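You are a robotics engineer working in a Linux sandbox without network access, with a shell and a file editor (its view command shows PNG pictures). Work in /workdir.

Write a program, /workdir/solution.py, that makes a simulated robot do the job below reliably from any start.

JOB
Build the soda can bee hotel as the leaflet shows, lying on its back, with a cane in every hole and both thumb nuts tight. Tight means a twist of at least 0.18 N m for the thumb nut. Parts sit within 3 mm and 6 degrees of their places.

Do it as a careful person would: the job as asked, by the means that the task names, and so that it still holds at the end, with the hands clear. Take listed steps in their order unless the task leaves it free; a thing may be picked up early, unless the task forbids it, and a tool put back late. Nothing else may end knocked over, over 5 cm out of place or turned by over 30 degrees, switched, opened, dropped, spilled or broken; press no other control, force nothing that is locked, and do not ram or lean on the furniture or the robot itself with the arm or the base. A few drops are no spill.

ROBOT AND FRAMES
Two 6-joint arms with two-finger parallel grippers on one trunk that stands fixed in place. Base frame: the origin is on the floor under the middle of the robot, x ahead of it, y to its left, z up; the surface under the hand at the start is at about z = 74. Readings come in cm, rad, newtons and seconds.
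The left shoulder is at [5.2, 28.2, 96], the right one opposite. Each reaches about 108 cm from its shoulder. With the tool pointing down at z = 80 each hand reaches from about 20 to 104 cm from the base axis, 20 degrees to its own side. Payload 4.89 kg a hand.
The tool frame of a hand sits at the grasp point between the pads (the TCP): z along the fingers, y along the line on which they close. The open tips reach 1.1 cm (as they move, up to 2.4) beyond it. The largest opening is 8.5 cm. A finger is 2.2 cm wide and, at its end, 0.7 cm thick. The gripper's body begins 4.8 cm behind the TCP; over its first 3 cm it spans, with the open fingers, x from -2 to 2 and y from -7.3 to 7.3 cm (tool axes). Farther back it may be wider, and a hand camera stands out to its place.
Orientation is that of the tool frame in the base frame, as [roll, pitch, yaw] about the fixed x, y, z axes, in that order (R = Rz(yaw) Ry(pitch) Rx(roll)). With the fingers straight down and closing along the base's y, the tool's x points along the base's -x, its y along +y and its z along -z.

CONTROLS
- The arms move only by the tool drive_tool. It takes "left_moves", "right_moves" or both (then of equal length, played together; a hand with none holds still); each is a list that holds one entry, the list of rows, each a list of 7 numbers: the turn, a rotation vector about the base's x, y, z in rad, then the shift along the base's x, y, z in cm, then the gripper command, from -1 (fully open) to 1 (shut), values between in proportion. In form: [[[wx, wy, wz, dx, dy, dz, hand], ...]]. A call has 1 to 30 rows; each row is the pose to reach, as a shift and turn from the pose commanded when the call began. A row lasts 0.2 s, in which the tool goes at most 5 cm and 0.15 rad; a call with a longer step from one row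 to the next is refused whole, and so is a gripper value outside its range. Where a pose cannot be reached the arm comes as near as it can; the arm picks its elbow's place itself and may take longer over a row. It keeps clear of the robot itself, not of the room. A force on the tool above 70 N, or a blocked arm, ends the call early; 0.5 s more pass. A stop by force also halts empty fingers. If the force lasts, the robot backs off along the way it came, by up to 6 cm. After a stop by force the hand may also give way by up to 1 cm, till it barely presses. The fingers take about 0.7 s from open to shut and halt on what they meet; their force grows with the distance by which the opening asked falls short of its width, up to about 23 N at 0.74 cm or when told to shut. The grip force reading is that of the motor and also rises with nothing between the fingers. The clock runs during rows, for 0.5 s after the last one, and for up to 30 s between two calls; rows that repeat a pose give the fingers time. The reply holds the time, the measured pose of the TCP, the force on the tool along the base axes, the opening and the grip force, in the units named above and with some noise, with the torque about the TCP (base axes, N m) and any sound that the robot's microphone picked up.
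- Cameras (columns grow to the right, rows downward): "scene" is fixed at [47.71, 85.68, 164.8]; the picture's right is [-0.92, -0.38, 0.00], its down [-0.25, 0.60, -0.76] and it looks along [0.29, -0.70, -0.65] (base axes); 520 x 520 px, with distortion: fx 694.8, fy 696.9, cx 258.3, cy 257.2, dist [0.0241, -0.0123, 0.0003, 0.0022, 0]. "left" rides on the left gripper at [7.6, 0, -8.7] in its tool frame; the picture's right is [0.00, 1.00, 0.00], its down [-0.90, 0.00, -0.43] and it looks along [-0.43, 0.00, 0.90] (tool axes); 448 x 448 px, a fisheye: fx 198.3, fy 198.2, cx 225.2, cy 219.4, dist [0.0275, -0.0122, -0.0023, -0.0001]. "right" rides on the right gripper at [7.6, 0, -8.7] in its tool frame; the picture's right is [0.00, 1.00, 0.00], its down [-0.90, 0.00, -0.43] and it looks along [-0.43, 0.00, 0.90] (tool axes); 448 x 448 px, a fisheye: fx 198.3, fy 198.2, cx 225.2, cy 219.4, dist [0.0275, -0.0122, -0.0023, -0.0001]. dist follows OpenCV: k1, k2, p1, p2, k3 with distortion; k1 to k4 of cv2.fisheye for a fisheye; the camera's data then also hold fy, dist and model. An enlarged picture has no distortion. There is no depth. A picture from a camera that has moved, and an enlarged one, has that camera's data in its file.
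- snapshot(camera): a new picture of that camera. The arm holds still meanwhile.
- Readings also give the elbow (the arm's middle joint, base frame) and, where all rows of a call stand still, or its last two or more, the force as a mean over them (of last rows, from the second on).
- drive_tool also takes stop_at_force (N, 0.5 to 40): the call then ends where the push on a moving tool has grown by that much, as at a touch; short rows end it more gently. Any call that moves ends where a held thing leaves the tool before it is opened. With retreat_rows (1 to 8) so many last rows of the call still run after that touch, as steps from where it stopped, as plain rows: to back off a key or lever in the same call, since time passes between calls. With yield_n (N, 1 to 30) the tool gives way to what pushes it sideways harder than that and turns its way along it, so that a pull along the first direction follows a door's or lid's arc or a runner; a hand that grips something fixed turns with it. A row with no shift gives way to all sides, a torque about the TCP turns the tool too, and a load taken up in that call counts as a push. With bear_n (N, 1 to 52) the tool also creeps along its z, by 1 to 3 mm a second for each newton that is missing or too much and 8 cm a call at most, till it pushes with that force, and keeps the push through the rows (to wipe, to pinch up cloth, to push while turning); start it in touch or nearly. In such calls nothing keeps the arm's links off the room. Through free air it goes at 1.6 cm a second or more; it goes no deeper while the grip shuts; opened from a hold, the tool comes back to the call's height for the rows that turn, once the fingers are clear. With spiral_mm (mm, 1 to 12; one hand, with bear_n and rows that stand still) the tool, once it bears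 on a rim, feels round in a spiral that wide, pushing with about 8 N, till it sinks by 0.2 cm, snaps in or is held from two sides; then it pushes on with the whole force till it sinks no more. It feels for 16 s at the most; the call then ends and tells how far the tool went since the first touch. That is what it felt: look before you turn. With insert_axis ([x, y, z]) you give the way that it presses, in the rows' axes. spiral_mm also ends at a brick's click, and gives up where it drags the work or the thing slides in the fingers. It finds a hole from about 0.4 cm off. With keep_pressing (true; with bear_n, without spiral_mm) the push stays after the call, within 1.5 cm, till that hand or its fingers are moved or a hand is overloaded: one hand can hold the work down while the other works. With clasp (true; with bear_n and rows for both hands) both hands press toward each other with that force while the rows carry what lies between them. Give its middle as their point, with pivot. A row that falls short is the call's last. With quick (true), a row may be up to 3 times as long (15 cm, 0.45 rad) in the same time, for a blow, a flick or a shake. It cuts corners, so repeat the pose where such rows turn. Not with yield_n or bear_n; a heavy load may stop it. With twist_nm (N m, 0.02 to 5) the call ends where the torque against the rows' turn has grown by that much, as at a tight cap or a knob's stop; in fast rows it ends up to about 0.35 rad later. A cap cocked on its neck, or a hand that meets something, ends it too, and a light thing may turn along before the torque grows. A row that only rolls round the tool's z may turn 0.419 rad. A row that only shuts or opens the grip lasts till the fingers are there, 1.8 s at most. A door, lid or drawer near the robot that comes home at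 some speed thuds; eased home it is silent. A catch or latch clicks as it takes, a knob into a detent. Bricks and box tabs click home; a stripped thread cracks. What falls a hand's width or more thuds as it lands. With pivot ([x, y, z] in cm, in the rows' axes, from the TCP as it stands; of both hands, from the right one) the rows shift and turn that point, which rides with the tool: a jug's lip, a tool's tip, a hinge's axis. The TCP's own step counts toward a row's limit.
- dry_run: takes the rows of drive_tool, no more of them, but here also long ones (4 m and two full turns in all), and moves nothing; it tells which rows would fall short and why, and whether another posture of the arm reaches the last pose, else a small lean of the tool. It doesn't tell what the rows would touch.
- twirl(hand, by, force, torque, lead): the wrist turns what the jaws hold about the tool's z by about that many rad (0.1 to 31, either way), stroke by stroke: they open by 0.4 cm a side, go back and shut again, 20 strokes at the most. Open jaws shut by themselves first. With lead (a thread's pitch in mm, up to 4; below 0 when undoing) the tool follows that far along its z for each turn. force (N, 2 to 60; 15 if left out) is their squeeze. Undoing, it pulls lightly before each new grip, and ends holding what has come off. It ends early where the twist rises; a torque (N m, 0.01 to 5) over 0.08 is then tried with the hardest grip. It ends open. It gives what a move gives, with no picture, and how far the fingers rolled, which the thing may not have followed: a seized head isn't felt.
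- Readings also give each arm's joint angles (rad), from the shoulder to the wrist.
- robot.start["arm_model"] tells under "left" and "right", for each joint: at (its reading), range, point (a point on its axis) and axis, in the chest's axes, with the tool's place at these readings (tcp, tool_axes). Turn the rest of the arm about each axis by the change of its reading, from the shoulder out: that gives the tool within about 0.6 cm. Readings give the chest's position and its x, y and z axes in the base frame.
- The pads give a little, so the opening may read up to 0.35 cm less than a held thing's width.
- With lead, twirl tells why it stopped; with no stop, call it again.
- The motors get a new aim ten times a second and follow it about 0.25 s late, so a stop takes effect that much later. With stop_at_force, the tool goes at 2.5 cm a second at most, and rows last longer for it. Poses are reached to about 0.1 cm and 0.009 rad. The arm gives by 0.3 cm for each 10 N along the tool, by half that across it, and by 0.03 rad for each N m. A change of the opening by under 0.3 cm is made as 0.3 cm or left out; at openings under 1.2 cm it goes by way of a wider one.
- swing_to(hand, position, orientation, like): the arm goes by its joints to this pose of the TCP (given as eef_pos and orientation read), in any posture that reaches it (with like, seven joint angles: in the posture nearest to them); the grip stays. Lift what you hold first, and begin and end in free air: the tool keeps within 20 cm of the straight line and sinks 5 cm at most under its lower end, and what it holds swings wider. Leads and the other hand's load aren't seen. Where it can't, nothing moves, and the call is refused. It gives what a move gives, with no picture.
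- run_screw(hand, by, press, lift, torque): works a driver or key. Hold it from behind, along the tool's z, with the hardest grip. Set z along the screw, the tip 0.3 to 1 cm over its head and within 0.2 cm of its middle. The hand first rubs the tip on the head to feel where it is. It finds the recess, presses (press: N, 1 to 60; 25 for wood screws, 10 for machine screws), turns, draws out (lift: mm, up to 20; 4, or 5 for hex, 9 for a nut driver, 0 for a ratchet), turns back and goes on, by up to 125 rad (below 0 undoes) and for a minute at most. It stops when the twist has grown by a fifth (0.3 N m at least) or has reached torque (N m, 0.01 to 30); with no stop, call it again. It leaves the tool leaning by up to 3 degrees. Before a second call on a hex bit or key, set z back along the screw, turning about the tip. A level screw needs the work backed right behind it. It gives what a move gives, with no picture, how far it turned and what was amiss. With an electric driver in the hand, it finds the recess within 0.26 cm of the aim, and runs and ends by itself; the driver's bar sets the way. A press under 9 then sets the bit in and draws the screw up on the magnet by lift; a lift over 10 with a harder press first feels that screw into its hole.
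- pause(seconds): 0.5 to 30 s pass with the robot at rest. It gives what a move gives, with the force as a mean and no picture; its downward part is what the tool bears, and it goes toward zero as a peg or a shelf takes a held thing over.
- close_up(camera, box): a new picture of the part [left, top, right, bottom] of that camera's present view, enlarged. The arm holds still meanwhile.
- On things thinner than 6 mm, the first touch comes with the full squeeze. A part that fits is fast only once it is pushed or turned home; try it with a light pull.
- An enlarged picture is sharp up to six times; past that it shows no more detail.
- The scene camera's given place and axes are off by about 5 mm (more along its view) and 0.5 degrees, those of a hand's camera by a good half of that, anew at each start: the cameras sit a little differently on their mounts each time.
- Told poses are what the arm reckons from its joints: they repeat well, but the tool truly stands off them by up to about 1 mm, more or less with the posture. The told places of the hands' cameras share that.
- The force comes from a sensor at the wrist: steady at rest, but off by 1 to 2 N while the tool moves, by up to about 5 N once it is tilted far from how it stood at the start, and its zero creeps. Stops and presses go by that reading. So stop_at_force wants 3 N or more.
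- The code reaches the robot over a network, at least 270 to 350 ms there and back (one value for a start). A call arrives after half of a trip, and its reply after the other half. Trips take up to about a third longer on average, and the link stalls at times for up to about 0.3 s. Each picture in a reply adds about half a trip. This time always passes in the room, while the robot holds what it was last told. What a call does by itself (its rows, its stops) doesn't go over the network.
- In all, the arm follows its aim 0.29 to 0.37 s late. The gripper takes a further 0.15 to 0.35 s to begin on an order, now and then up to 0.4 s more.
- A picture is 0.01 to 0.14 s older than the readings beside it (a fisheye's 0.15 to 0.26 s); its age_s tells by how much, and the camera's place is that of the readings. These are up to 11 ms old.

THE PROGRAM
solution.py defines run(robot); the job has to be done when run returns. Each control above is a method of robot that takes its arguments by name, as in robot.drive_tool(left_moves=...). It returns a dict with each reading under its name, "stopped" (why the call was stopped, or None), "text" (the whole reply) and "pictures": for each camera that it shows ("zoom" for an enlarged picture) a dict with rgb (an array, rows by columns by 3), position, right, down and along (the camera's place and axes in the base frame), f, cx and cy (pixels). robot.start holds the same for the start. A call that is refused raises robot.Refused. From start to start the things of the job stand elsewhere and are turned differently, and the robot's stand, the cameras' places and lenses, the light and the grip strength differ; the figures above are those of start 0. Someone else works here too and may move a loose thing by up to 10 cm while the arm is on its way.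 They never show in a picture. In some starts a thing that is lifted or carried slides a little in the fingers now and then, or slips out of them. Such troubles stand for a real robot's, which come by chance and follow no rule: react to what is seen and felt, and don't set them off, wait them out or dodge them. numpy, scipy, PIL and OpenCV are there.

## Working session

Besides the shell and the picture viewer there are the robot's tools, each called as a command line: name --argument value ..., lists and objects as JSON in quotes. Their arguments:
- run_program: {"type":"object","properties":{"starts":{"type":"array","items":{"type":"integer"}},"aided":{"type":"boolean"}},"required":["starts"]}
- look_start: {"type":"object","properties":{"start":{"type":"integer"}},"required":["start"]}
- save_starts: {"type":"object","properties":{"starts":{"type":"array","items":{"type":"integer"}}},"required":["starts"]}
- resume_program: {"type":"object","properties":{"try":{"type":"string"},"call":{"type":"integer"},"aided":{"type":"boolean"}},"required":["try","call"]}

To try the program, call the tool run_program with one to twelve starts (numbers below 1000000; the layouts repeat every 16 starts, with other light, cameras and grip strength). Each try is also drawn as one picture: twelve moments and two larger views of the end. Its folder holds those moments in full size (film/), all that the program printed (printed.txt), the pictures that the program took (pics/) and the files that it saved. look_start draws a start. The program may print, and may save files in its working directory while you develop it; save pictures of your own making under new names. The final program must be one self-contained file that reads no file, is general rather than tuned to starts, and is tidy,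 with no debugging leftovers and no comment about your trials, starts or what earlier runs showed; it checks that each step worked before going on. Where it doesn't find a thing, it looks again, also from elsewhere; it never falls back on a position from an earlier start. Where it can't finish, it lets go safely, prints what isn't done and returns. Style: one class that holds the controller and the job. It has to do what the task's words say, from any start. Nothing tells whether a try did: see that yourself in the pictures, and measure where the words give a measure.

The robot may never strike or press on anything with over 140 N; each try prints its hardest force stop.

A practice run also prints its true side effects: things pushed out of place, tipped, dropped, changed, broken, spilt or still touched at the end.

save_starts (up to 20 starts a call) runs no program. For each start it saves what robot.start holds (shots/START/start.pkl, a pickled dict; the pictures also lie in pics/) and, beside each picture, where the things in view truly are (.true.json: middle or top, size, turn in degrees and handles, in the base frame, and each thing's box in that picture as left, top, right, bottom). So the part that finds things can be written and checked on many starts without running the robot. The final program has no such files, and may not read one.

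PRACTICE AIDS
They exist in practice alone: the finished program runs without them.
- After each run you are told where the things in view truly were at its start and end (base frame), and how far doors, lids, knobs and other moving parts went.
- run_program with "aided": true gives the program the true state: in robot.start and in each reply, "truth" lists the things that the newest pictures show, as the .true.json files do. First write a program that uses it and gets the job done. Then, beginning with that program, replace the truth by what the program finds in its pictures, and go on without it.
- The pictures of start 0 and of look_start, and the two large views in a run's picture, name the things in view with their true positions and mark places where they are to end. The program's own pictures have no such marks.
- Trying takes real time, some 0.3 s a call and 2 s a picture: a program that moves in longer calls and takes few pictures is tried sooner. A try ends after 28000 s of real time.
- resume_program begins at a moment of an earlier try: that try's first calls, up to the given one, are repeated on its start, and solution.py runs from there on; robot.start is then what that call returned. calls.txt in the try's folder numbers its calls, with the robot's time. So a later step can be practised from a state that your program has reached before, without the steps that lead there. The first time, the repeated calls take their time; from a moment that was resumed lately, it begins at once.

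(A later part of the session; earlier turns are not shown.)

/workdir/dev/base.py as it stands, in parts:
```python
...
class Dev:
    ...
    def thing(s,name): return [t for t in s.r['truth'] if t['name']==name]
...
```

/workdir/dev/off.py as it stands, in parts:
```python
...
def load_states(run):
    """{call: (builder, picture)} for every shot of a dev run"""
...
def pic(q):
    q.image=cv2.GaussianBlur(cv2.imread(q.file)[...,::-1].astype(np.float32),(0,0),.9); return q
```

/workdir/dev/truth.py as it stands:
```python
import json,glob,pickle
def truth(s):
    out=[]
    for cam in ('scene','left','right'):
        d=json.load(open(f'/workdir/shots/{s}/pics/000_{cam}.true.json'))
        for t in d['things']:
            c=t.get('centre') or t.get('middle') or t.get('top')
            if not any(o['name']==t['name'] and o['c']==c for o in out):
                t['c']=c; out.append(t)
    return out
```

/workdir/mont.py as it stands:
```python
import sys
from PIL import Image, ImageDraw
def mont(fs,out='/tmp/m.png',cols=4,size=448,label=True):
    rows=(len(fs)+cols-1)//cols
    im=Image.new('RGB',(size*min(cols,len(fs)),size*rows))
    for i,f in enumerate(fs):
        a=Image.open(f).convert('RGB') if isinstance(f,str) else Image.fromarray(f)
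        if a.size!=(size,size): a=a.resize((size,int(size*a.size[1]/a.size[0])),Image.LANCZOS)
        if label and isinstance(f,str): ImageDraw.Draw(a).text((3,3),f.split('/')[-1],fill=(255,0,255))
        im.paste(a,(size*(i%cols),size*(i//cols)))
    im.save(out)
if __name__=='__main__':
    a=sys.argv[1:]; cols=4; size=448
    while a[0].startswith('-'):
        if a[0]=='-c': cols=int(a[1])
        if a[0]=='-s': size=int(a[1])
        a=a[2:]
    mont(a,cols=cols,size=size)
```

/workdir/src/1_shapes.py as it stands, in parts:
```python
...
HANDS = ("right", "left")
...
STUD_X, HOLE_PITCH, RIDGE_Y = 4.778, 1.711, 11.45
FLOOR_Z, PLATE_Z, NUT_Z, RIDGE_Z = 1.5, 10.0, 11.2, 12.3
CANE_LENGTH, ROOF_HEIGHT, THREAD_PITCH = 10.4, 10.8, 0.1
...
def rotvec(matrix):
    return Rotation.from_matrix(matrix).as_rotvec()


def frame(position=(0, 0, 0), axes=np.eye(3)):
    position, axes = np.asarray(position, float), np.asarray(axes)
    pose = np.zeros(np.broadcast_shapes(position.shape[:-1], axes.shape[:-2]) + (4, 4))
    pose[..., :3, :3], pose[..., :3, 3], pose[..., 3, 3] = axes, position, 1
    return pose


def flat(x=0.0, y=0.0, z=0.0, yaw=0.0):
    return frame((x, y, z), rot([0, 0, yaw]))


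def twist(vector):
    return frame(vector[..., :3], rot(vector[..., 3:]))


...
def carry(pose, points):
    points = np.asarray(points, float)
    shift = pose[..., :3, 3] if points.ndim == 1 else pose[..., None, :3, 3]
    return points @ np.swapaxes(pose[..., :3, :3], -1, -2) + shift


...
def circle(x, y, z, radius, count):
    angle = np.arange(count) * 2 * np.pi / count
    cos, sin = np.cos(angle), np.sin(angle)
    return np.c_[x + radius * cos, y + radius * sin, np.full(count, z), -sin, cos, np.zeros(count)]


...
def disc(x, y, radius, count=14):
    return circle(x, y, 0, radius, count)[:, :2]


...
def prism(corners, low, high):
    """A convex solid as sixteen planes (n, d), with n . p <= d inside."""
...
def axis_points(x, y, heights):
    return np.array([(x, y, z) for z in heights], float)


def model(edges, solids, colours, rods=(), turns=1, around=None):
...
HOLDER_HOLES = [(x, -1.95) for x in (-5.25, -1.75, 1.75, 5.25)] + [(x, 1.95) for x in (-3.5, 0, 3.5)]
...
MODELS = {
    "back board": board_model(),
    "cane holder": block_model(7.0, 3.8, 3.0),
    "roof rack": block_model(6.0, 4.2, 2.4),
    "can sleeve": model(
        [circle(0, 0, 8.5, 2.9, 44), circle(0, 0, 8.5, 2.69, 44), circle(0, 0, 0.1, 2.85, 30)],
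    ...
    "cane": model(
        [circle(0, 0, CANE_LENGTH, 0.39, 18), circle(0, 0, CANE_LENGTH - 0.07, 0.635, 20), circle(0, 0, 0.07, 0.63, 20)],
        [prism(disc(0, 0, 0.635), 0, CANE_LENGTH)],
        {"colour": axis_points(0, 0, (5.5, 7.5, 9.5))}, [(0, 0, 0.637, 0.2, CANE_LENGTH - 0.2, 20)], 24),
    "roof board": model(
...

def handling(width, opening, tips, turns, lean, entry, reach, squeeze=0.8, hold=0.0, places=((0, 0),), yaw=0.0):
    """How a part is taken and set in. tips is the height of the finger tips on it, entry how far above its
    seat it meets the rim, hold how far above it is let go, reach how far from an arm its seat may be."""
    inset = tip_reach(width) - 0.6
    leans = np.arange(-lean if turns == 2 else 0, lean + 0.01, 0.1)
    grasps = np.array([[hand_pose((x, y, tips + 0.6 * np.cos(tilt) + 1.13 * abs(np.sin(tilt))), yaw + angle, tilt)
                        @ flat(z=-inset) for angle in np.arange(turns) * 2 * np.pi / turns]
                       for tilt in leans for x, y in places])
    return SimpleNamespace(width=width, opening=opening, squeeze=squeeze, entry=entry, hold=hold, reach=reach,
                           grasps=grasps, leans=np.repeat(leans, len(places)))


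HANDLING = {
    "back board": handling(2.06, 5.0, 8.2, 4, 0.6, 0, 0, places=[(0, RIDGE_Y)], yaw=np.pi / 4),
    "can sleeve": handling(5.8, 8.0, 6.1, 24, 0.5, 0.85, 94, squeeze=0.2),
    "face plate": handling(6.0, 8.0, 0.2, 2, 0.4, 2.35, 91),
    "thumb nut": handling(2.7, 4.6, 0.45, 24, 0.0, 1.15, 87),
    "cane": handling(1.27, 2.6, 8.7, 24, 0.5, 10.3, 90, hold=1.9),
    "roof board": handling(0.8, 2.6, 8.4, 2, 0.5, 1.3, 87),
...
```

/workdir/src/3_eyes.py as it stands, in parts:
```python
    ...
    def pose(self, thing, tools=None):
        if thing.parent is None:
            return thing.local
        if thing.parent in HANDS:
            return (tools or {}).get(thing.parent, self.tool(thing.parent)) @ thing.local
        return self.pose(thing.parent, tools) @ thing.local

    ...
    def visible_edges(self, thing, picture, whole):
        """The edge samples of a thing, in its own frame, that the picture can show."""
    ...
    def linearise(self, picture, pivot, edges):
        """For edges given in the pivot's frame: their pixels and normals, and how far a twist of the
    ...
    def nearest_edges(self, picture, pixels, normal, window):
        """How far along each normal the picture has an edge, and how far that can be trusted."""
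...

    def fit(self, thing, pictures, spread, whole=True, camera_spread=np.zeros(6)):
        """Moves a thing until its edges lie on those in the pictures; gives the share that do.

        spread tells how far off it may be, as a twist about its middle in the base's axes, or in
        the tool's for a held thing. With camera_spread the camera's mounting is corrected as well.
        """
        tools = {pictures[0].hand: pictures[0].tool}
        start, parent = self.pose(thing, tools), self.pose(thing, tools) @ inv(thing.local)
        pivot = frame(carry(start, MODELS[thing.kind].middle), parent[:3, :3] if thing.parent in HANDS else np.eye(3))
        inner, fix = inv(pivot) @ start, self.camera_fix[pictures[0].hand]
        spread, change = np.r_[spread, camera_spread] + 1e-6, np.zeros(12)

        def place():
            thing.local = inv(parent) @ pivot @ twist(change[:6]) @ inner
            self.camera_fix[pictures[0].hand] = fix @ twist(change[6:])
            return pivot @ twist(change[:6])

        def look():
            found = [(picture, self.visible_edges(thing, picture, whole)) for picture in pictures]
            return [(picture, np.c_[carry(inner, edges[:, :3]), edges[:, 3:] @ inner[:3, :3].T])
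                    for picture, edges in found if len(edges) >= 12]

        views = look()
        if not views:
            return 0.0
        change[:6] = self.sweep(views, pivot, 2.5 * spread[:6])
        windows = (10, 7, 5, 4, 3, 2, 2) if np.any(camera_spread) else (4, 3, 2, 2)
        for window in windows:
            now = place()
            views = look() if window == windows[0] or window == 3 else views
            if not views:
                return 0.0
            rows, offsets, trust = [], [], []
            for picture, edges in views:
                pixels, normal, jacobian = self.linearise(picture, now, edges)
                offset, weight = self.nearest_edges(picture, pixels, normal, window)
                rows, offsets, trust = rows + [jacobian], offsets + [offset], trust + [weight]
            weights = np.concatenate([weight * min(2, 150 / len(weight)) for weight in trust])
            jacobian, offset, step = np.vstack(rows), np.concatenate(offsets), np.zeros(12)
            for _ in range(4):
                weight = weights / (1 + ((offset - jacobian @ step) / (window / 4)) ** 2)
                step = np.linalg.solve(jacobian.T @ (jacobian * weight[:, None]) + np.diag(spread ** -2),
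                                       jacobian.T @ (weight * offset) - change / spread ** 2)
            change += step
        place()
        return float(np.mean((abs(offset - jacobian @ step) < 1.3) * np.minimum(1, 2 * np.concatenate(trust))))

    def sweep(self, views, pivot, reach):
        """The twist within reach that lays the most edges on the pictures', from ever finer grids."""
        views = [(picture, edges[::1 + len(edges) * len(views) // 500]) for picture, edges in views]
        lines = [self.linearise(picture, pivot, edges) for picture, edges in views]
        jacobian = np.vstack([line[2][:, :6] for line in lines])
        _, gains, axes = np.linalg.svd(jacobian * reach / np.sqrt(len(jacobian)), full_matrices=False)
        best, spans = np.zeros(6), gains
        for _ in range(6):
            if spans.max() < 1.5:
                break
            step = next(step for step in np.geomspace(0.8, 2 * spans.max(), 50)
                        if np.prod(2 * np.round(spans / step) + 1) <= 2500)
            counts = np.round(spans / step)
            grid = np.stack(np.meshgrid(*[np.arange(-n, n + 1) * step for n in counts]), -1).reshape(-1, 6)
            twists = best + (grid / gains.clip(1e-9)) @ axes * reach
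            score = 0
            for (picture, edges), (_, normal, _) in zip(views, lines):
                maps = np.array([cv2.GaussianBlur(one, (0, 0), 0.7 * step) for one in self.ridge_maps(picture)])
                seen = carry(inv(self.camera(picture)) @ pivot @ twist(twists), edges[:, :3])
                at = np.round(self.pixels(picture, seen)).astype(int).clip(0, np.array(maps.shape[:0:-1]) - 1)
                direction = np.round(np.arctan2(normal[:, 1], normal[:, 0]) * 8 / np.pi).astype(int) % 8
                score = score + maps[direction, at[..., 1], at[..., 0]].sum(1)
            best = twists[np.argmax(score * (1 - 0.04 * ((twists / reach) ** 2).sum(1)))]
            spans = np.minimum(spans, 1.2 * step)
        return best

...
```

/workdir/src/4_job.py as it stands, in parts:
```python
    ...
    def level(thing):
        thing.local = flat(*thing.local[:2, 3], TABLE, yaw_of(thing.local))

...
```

View /tmp/m.png

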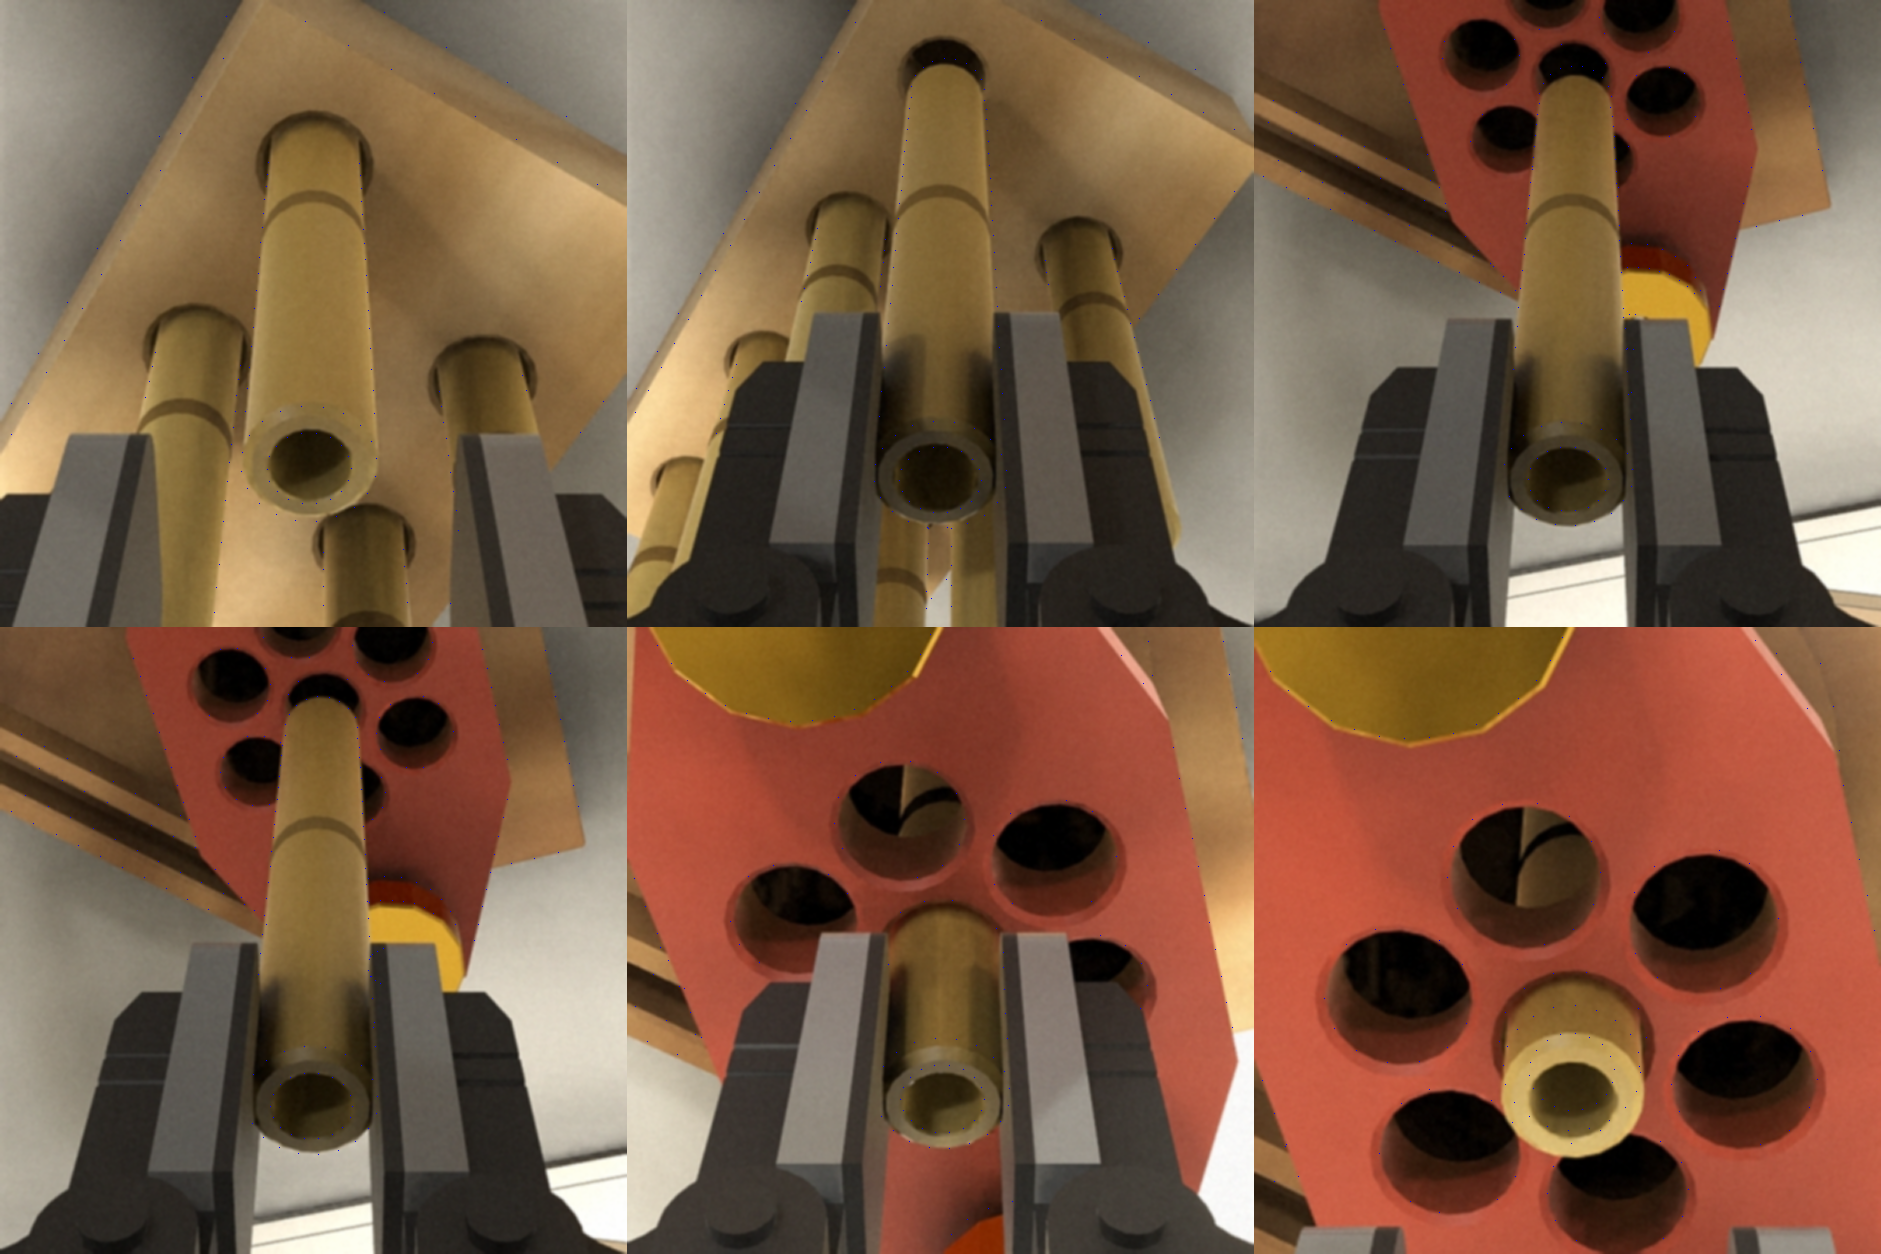

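```bash
cd /workdir && for r in 10 3 9; do grep -n "cane" runs/017_start$r/log.txt | cut -c1-150 | head -12; done
cat > /tmp/v2.py <<'E'
exec(open('/workdir/dev/off.py').read())
import copy
def cane(r,bore,ch,top):
    return model([circle(0, 0, CANE_LENGTH, bore, 18), circle(0, 0, CANE_LENGTH - ch, r, 20), circle(0, 0, top, r-.005, 20)],
        [prism(disc(0, 0, r), 0, CANE_LENGTH)],{"colour": axis_points(0, 0, (5.5, 7.5, 9.5))}, [(0, 0, r, 0.2, CANE_LENGTH - 0.2, 20)], 24)
for run,ns in (('10',(191,194)),):
  S=load_states('runs/017_start'+run)
  for r,bore,ch in ((.637,.39,.07),(.645,.395,.07),(.65,.4,.07),(.65,.39,.1),(.65,.4,.12),(.655,.4,.1)):
    MODELS['cane']=cane(r,bore,ch,.07)
    out=[]
    b,_=S[ns[-1]]; 
    t=[t for t in b.things if t.kind=='cane'][0]
    for use in ((ns[0],),(ns[1],),ns):
        t.local=flat(*HOLDER_HOLES[0],.5)
        s=b.fit(t,[pic(S[n][1]) for n in use],(.1,.1,.3,.015,.015,0),False)
        out.append(f'{s:.2f} z{b.pose(t)[2,3]-74.5:+.2f} {b.pose(t)[0,3]:.2f}')
    print(r,bore,ch,*out,sep=' | ')
E
timeout 200 python3 /tmp/v2.py
```

```text
16:  77.0 c39    search cane holder True [77.4 17.2 74.0] err[0.16 -0.15 -0.04] tilt0
152: 434.5 c188  fit_part == cane
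153: 434.5 c188   plan cane left cost 0.2 lean 0
155: 443.7 c192    fit cane holder  0.75 d[-0.10 0.09 0.05] r[0.0 0.0 0.5] err[0.05 -0.05 0.05] tilt0 p 190 191
156: 443.7 c192    fit cane  0.92 d[-0.09 0.06 0.16] r[0.2 0.2 0.0] err[-0.05 0.01 0.21] tilt0 p 190 191
157: 446.5 c195    fit cane holder  0.72 d[-0.02 0.01 0.00] r[0.0 -0.0 -0.1] err[0.03 -0.04 0.00] tilt0 p 193 194
158: 446.5 c195    fit cane  0.88 d[0.01 -0.01 -0.03] r[0.0 0.1 0.0] err[-0.05 0.03 0.13] tilt0 p 193 194
161: 454.3 c199   fit cane held 0.73 d[-0.14 0.04 -0.10] r[1.1 1.5 -0.0] err[-0.25 0.02 0.04] tilt0 p 198
163: 458.6 c202    fit cane held 0.77 d[0.12 -0.02 0.03] r[-0.5 -1.5 -0.0] err[-0.17 -0.06 0.09] tilt3 p 200 201
167: 462.1 c205    fit cane held 0.83 d[0.03 -0.02 0.11] r[-0.2 -1.2 0.0] err[-0.09 -0.10 0.14] tilt1 p 203 204
170: 465.0 c208    fit cane held 0.83 d[-0.05 0.02 0.11] r[-0.1 -0.2 0.0] err[-0.14 -0.05 0.28] tilt1 p 206 207
175: 484.0 c215    fit cane held 0.78 d[-0.06 0.04 -0.16] r[1.0 2.6 -0.0] err[0.04 -0.09 0.14] tilt4 p 214
16:  81.0 c39    search cane holder True [79.0 21.8 73.9] err[-0.07 0.00 -0.08] tilt0
154: 433.5 c188  fit_part == cane
155: 433.5 c188   plan cane left cost 0.2 lean 0
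157: 443.2 c192    fit cane holder  0.73 d[-0.03 0.03 -0.06] r[0.0 -0.0 0.3] err[-0.11 0.03 -0.06] tilt0 p 190 191
158: 443.2 c192    fit cane  0.95 d[-0.10 -0.09 0.18] r[-0.2 0.3 -0.0] err[-0.15 -0.06 0.12] tilt0 p 190 191
159: 446.5 c195    fit cane holder  0.76 d[0.01 0.02 -0.09] r[-0.0 -0.0 -0.0] err[-0.10 0.05 -0.09] tilt0 p 193 194
160: 446.5 c195    fit cane  0.91 d[-0.01 -0.01 -0.03] r[-0.1 0.1 0.0] err[-0.15 -0.04 0.06] tilt0 p 193 194
163: 455.4 c199   fit cane held 0.71 d[-0.02 0.00 0.01] r[0.4 -0.9 0.0] err[-0.09 -0.06 0.11] tilt0 p 198
165: 460.8 c202    fit cane held 0.84 d[-0.02 0.03 0.07] r[-0.1 -0.0 0.0] err[-0.03 0.10 0.15] tilt0 p 200 201
16:  79.3 c39    search cane holder True [63.2 17.3 73.9] err[0.02 -0.00 -0.05] tilt0
231: 541.6 c272  fit_part == cane
232: 541.6 c272   plan cane left cost 0.2 lean 0
234: 550.9 c276    fit cane holder  0.79 d[-0.07 0.04 0.04] r[0.0 -0.0 0.6] err[-0.05 0.04 0.04] tilt0 p 274 275
235: 550.9 c276    fit cane  0.94 d[-0.10 0.03 0.14] r[0.1 0.3 0.0] err[-0.15 0.04 0.18] tilt0 p 274 275
236: 553.9 c279    fit cane holder  0.78 d[-0.01 0.00 -0.01] r[0.0 -0.0 -0.0] err[-0.05 0.04 -0.01] tilt0 p 277 278
237: 553.9 c279    fit cane  0.95 d[-0.02 0.00 0.02] r[0.0 0.1 0.0] err[-0.17 0.05 0.15] tilt0 p 277 278
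240: 562.7 c283   fit cane held 0.72 d[0.06 0.04 0.10] r[0.1 -0.9 -0.0] err[-0.17 0.02 0.22] tilt0 p 282
242: 567.8 c286    fit cane held 0.80 d[0.00 -0.01 -0.02] r[0.0 -0.1 -0.0] err[-0.12 0.09 0.27] tilt0 p 284 285
246: 571.6 c289    fit cane held 0.81 d[0.00 -0.01 -0.01] r[-0.0 0.0 0.0] err[-0.19 0.07 0.19] tilt0 p 287 288
249: 574.8 c292    fit cane held 0.78 d[-0.00 0.00 0.01] r[-0.0 0.0 0.0] err[-0.18 -0.00 0.21] tilt0 p 290 291
254: 590.3 c297    fit cane held 0.63 d[0.03 0.02 -0.09] r[0.4 0.5 -0.0] err[-0.04 0.10 0.15] tilt1 p 296
0.637 | 0.39 | 0.07 | 0.93 z+0.20 73.13 | 0.89 z+0.13 73.15 | 0.80 z+0.03 73.15
0.645 | 0.395 | 0.07 | 0.93 z+0.03 73.19 | 0.89 z-0.02 73.21 | 0.87 z-0.08 73.23
0.65 | 0.4 | 0.07 | 0.93 z-0.08 73.23 | 0.89 z-0.11 73.25 | 0.90 z-0.15 73.24
0.65 | 0.39 | 0.1 | 0.91 z+0.03 73.30 | 0.90 z-0.04 73.30 | 0.87 z-0.05 73.29
0.65 | 0.4 | 0.12 | 0.90 z-0.08 73.23 | 0.92 z-0.06 73.27 | 0.87 z-0.16 73.21
0.655 | 0.4 | 0.1 | 0.91 z-0.12 73.31 | 0.89 z-0.16 73.31 | 0.90 z-0.18 73.27
```

```bash
cd /workdir && python3 - <<'E'
import re
def sub(path, old, new, count=1):
    s=open(path).read(); assert old in s, (path, old[:60]); open(path,'w').write(s.replace(old,new,count))
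S='src/1_shapes.py'
sub(S,"FLOOR_Z, PLATE_Z, NUT_Z, RIDGE_Z = 1.5, 10.0, 11.2, 12.3","FLOOR_Z, CAN_FLOOR_Z, PLATE_Z, NUT_Z, RIDGE_Z = 1.5, 1.9, 10.0, 11.2, 12.3")
sub(S,"""[circle(0, 0, CANE_LENGTH, 0.39, 18), circle(0, 0, CANE_LENGTH - 0.07, 0.635, 20), circle(0, 0, 0.07, 0.63, 20)],
        [prism(disc(0, 0, 0.635), 0, CANE_LENGTH)],
        {"colour": axis_points(0, 0, (5.5, 7.5, 9.5))}, [(0, 0, 0.637, 0.2, CANE_LENGTH - 0.2, 20)], 24),""",
"""[circle(0, 0, CANE_LENGTH, 0.39, 18), circle(0, 0, CANE_LENGTH - 0.1, 0.648, 20), circle(0, 0, 0.1, 0.64, 20)],
        [prism(disc(0, 0, 0.648), 0, CANE_LENGTH)],
        {"colour": axis_points(0, 0, (5.5, 7.5, 9.5))}, [(0, 0, 0.648, 0.2, CANE_LENGTH - 0.2, 20)], 24),""")
E='src/3_eyes.py'
s=open(E).read()
a=s.index("    def fit(self, thing"); b=s.index("    def sweep(self")
new='''    def fit(self, thing, pictures, spread, whole=True, camera_spread=np.zeros(6)):
        """Moves a thing until its edges lie on those in the pictures; gives the share that do.

        spread tells how far off it may be, as a twist about its middle in the base's axes, or about
        the pads in the tool's axes for a held thing. With camera_spread the camera's mounting is
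        corrected as well, beginning with what each picture says by itself.
        """
        hand = pictures[0].hand
        start = self.pose(thing, {hand: pictures[0].tool})
        parent, fix = start @ inv(thing.local), self.camera_fix[hand]
        pivot = frame(carry(start, MODELS[thing.kind].middle))
        if thing.parent in HANDS:
            pivot = parent @ flat(z=HANDLING[thing.kind].inset)
        inner, spread, change = inv(pivot) @ start, np.r_[spread, camera_spread] + 1e-6, np.zeros(12)

        def place():
            thing.local = inv(parent) @ pivot @ twist(change[:6]) @ inner
            self.camera_fix[hand] = fix @ twist(change[6:])
            return pivot @ twist(change[:6])

        def look():
            found = [(picture, self.visible_edges(thing, picture, whole)) for picture in pictures]
            return [(picture, np.c_[carry(inner, edges[:, :3]), edges[:, 3:] @ inner[:3, :3].T])
                    for picture, edges in found if len(edges) >= 12]

        windows = (40, 7, 5, 4, 3, 2, 2) if np.any(camera_spread) else (4, 3, 2, 2)
        views = look()
        if views and not np.any(camera_spread):
            change[:6] = self.sweep(views, pivot, 2.5 * spread[:6])
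        for window in windows:
            now = place()
            views = look() if window in (7, 4, 3) else views
            if not views:
                return 0.0
            rows, offsets, trust = [], [], []
            for picture, edges in views:
                pixels, normal, jacobian = self.linearise(picture, now, edges)
                coarse = max(1.0, np.median(norm(jacobian[:, 6:8], axis=1)) / 45)
                offset, weight = self.nearest_edges(picture, pixels, normal, window * coarse)
                if window == 40:
                    offset = jacobian[:, :6] @ self.sweep([(picture, edges)], now, 2.5 * spread[:6] + spread[6:])
                rows, offsets, trust = rows + [jacobian / coarse], offsets + [offset / coarse], trust + [weight]
            weights = np.concatenate([weight * min(2, 150 / len(weight)) for weight in trust])
            jacobian, offset, step = np.vstack(rows), np.concatenate(offsets), np.zeros(12)
            for _ in range(4):
                weight = weights / (1 + ((offset - jacobian @ step) / (window / 4)) ** 2)
                step = np.linalg.solve(jacobian.T @ (jacobian * weight[:, None]) + np.diag(spread ** -2),
                                       jacobian.T @ (weight * offset) - change / spread ** 2)
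            change += step
        place()
        return float(np.mean((abs(offset - jacobian @ step) < 1.3) * np.minimum(1, 2 * np.concatenate(trust))))

'''
open(E,'w').write(s[:a]+new+s[b:])
sub(S,'''def handling(width, opening, tips, turns, lean, entry, reach, squeeze=0.8, hold=0.0, places=((0, 0),), yaw=0.0):
    """How a part is taken and set in. tips is the height of the finger tips on it, entry how far above its
    seat it meets the rim, hold how far above it is let go, reach how far from an arm its seat may be."""''',
'''def handling(width, opening, tips, turns, lean, entry, reach, squeeze=1.2, hover=0.0, hold=0.0, places=((0, 0),),
             yaw=0.0):
    """How a part is taken and set in. tips is the height of the finger tips on it and reach how far from an arm
    its seat may be. Above that seat it is lined up at hover, meets the rim at entry and is let go at hold."""''')
sub(S,'''    return SimpleNamespace(width=width, opening=opening, squeeze=squeeze, entry=entry, hold=hold, reach=reach,
                           grasps=grasps, leans=np.repeat(leans, len(places)))''',
'''    return SimpleNamespace(width=width, opening=opening, closed=max(0.0, width - squeeze), inset=inset, reach=reach,
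                           hover=max(hover, entry + 0.3), entry=entry, hold=hold, grasps=grasps,
                           leans=np.repeat(leans, len(places)))''')
sub(S,'''handling(1.27, 2.6, 8.7, 24, 0.5, 10.3, 90, hold=1.9)''','''handling(1.3, 2.6, 8.7, 24, 0.5, 9.3, 90, hover=10.7, hold=1.95)''')
E
cat > /tmp/v3.py <<'E'
exec(open('/workdir/dev/off.py').read())
for run,start in (('017_start1',0),('017_start1',1),('017_start1',2),('017_start9',0),('017_start3',1)):
    S=load_states('runs/'+run); ks=sorted(S)
    groups=[ks[i:i+5] for i in range(len(ks)-4) if all(ks[i+j+1]-ks[i+j]==2 for j in range(4)) and len(S[ks[i]][0].things)==1]
    g=groups[start]; b=S[g[-1]][0]; P=[pic(S[k][1]) for k in g]; hand=P[0].hand; t0=time.time()
    b.level(b.board); s0=b.fit(b.board,P[2:3],(.8,.8,0,0,0,.04)); out=[s0]
    for slack in (1,.3):
        b.level(b.board)
        out.append(b.fit(b.board,P,(.3,.3,0,0,0,.02),camera_spread=slack*np.repeat([.3,.006],3)))
        print(run,hand,np.round(out,2),np.round(b.camera_fix[hand][:3,3],2),np.round(np.degrees(rotvec(b.camera_fix[hand][:3,:3])),2),np.round(b.board.local[:2,3],2),round(time.time()-t0))
E
timeout 300 python3 /tmp/v3.py; grep -h calibrate runs/017_start{9,3}/log.txt
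```

```text
017_start1 right [0.86 0.93] [0.15 0.24 0.02] [-0.25 -0.03 -0.02] [85.58 -2.52] 1
017_start1 right [0.86 0.93 0.93] [0.15 0.24 0.02] [-0.25 -0.03 -0.02] [85.58 -2.52] 2
017_start1 right [0.87 0.93] [0.15 0.25 0.02] [-0.23 -0.04 -0.  ] [85.58 -2.52] 1
017_start1 right [0.87 0.93 0.93] [0.15 0.25 0.02] [-0.23 -0.04 -0.  ] [85.58 -2.52] 1
017_start1 right [0.91 0.93] [0.14 0.26 0.03] [-0.22 -0.06  0.06] [85.6  -2.53] 1
017_start1 right [0.91 0.93 0.93] [0.14 0.26 0.03] [-0.22 -0.07  0.07] [85.6  -2.53] 1
017_start9 right [0.9  0.93] [ 0.13 -0.   -0.09] [0.32 0.26 0.08] [75.   -5.42] 1
017_start9 right [0.9  0.93 0.92] [ 0.13  0.   -0.09] [0.33 0.26 0.09] [75.   -5.42] 1
017_start3 left [0.71 0.95] [0.17 0.07 0.38] [ 0.01 -0.09 -0.07] [79.15  0.96] 1
017_start3 left [0.71 0.95 0.95] [0.18 0.07 0.38] [ 0.02 -0.09 -0.07] [79.15  0.96] 1
  51.0 c28   calibrate right True [0.13 0.00 -0.09] [0.33 0.26 0.09]
  79.3 c39   calibrate left True [-0.03 0.12 -0.53] [-0.18 0.29 0.13]
  52.0 c28   calibrate right True [-0.09 0.19 -0.44] [0.22 0.10 0.02]
  81.0 c39   calibrate left True [0.18 0.07 0.38] [0.02 -0.09 -0.07]
```

```bash
cd /workdir && timeout 400 python3 dev/t1.py runs/017_start1 runs/017_start3 runs/017_start9 runs/017_start10
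```

```text
1 back  89.96/94 face  74.76/-79 can s 71.50/0 thumb 0.12/0 roof  92.34/77 cane 4.26/0 6s
    back b [0.81, 0.79, 0.79, 0.76] 0.25 0.19 0.16 0.18 roof r [0.53, 0.53, 0.51, 0.51] 0.17 0.18 0.21 0.23 cane h [0.73, 0.73, 0.72, 0.72] 0.13 0.11 0.59 0.09 face p [0.6, 0.57, 0.57, 0.56] 0.23 0.17 0.19 0.13 can sl [0.52, 0.5, 0.49, 0.47] 0.15 0.3 0.12 0.15 thumb  [0.59, 0.59, 0.57, 0.56] 0.82 0.82 0.8 0.82 thumb  [0.59, 0.59, 0.57, 0.56] 0.82 0.82 0.8 0.82
3 back  83.13/79 face  79.61/86 can s 73.15/0 thumb 0.16/0 roof  90.85/-75 cane 83.04/0 5s
    back b [0.79, 0.75, 0.74, 0.74] 0.14 0.22 0.15 0.13 roof r [0.54, 0.54, 0.5, 0.5] 0.32 0.31 0.2 0.2 cane h [0.73, 0.73, 0.73, 0.72] 0.14 0.12 0.1 0.15 face p [0.61, 0.59, 0.59, 0.58] 0.26 0.25 0.19 0.27 can sl [0.5, 0.48, 0.47, 0.46] 0.22 0.34 0.16 0.22 thumb  [0.6, 0.6, 0.58, 0.56] 0.93 0.0 0.88 0.92 thumb  [0.6, 0.58, 0.58, 0.56] 0.0 0.92 0.88 0.92
9 back  73.55/-26 face  92.67/60 can s 39.45/0 thumb 0.20/0 roof  5.87/2 cane 66.76/0 5s
    back b [0.75, 0.74, 0.73, 0.72] 0.19 0.17 0.16 0.08 roof r [0.58, 0.58, 0.51, 0.51] 0.37 0.38 0.19 0.2 cane h [0.7, 0.7, 0.7, 0.7] 0.19 0.11 0.08 0.08 face p [0.63, 0.62, 0.57, 0.57] 0.31 0.25 0.26 0.28 can sl [0.5, 0.44, 0.43, 0.41] 0.39 thumb  [0.61, 0.6, 0.58, 0.57] 0.89 0.89 0.88 0.89 thumb  [0.61, 0.6, 0.58, 0.57] 0.89 0.89 0.88 0.89
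10 back  76.67/177 face  73.30/-18 can s 68.00/0 thumb 0.14/0 roof  5.02/-0 cane 81.79/0 5s
    back b [0.81, 0.78, 0.76, 0.76] 0.19 0.19 0.12 0.18 roof r [0.52, 0.52, 0.52, 0.52] 0.18 0.18 0.43 0.43 cane h [0.7, 0.7, 0.7, 0.7] 0.09 0.09 0.13 0.12 face p [0.62, 0.61, 0.59, 0.59] 0.25 0.26 0.23 0.23 can sl [0.5, 0.49, 0.46, 0.46] 0.16 0.3 0.33 0.09 thumb  [0.6, 0.6, 0.59, 0.57] 0.9 0.84 0.85 0.61 thumb  [0.6, 0.6, 0.59, 0.57] 0.9 0.84 0.85 0.61
```

```bash
cd /workdir && sed -i "s/t0=time.time()$/t0=time.time(); b.things=[]/; s/^NAME={/NAME={'roof rack':'board holder',/" dev/t1.py && timeout 400 python3 dev/t1.py runs/017_start1 runs/017_start3 runs/017_start9 runs/017_start10
```

```text
Traceback (most recent call last):
  File "/workdir/dev/t1.py", line 33, in <module>
    print(s,report(b,truth(s)),f'{time.time()-t0:.0f}s'); print('   ',*log)
            ~~~~~~^^^^^^^^^^^^
  File "/workdir/dev/t1.py", line 8, in report
    o=min((o for o in T if o['name']==NAME[t.kind]),key=lambda o:norm(np.array(o['c'][:2])-c[:2]))
ValueError: min() iterable argument is empty
```

View /tmp/m.png

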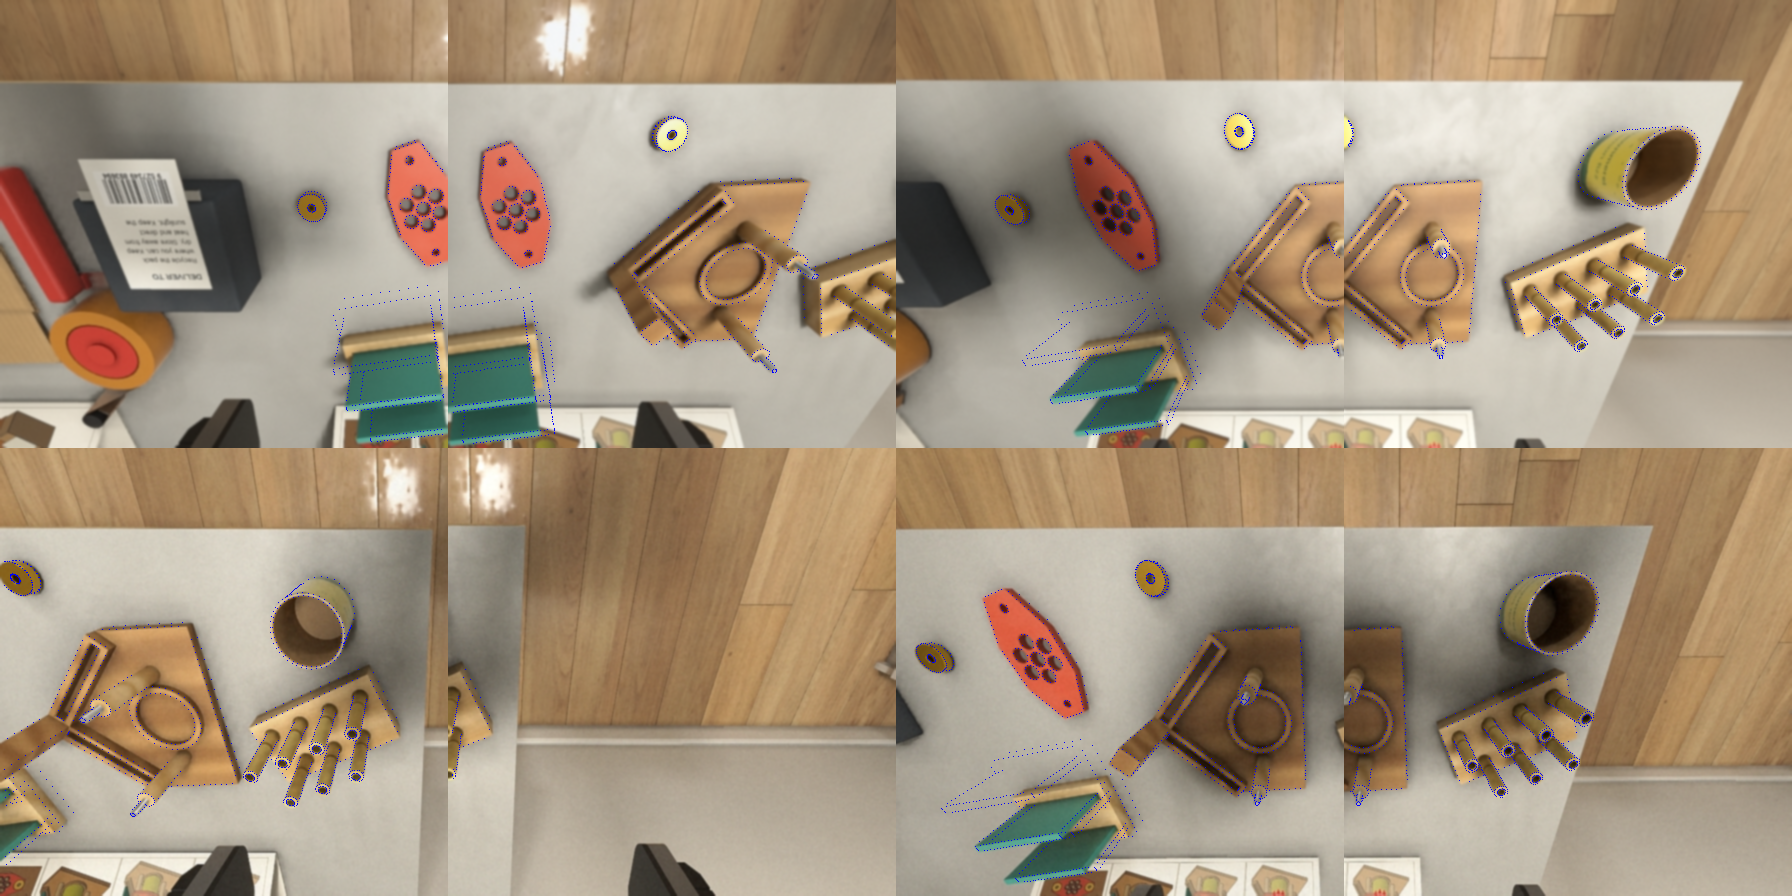

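```bash
cd /workdir && sed -i "s/^NAME={'roof rack':'board holder',/NAME={/" dev/t1.py && timeout 400 python3 dev/t1.py runs/017_start1 runs/017_start3 runs/017_start9 runs/017_start10
```

```text
1 back  0.81/-0 roof  1.25/1 cane 0.14/0 face  0.13/-0 can s 0.07/0 thumb 0.12/0 5s
    back b [0.81, 0.81, 0.8, 0.79] 0.25 0.3 0.58 0.22 roof r [0.63, 0.63, 0.62, 0.62] 0.54 0.54 0.21 0.21 cane h [0.85, 0.8, 0.79, 0.78] 0.91 0.42 0.34 0.37 face p [0.91, 0.69, 0.69, 0.69] 0.69 0.29 0.35 0.27 can sl [0.61, 0.52, 0.5, 0.49] 0.73 0.18 0.3 0.12 thumb  [0.98, 0.98, 0.53, 0.46] 0.8 0.81 0.23 0.35 thumb  [0.98, 0.59, 0.59, 0.53] 0.8 0.82 0.82 0.23
3 back  0.04/0 roof  0.18/1 cane 0.10/0 face  0.13/1 can s 0.08/0 thumb 0.15/0 5s
    back b [0.88, 0.83, 0.82, 0.81] 0.95 0.53 0.34 0.59 roof r [0.65, 0.65, 0.59, 0.59] 0.9 0.9 0.3 0.29 cane h [0.9, 0.86, 0.81, 0.8] 0.92 0.8 0.69 0.77 face p [0.98, 0.73, 0.71, 0.7] 0.99 0.3 0.37 0.3 can sl [0.65, 0.5, 0.48, 0.47] 0.88 0.21 0.34 0.17 thumb  [0.98, 0.98, 0.6, 0.54] 0.9 0.93 0.0 0.49 thumb  [0.98, 0.6, 0.6, 0.56] 0.9 0.93 0.0 0.93
9 back  0.18/0 roof  0.25/0 cane 0.11/0 face  0.22/-0 can s 0.12/0 thumb 0.20/0 5s
    back b [0.93, 0.86, 0.82, 0.81] 0.92 0.31 0.37 0.33 roof r [0.72, 0.72, 0.7, 0.7] 0.94 0.95 0.48 0.48 cane h [0.91, 0.86, 0.81, 0.78] 0.78 0.63 0.67 0.58 face p [0.95, 0.77, 0.74, 0.72] 0.94 0.39 0.4 0.33 can sl [0.57, 0.5, 0.44, 0.43] 0.85 0.39 thumb  [0.98, 0.97, 0.55, 0.51] 0.88 0.89 0.47 0.25 thumb  [0.98, 0.6, 0.57, 0.55] 0.88 0.88 0.89 0.47
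10 back  0.17/-0 roof  1.44/-0 cane 0.24/0 face  0.10/-1 can s 0.13/0 thumb 0.14/0 5s
    back b [0.9, 0.82, 0.81, 0.81] 0.93 0.44 0.24 0.43 roof r [0.62, 0.62, 0.62, 0.62] 0.61 0.6 0.25 0.25 cane h [0.87, 0.79, 0.78, 0.78] 0.91 0.38 0.34 0.74 face p [0.95, 0.76, 0.72, 0.72] 0.98 0.38 0.33 0.33 can sl [0.68, 0.5, 0.49, 0.46] 0.81 0.16 0.3 0.33 thumb  [0.98, 0.94, 0.57, 0.54] 0.84 0.9 0.61 0.44 thumb  [0.98, 0.6, 0.57, 0.54] 0.84 0.9 0.61 0.44
```

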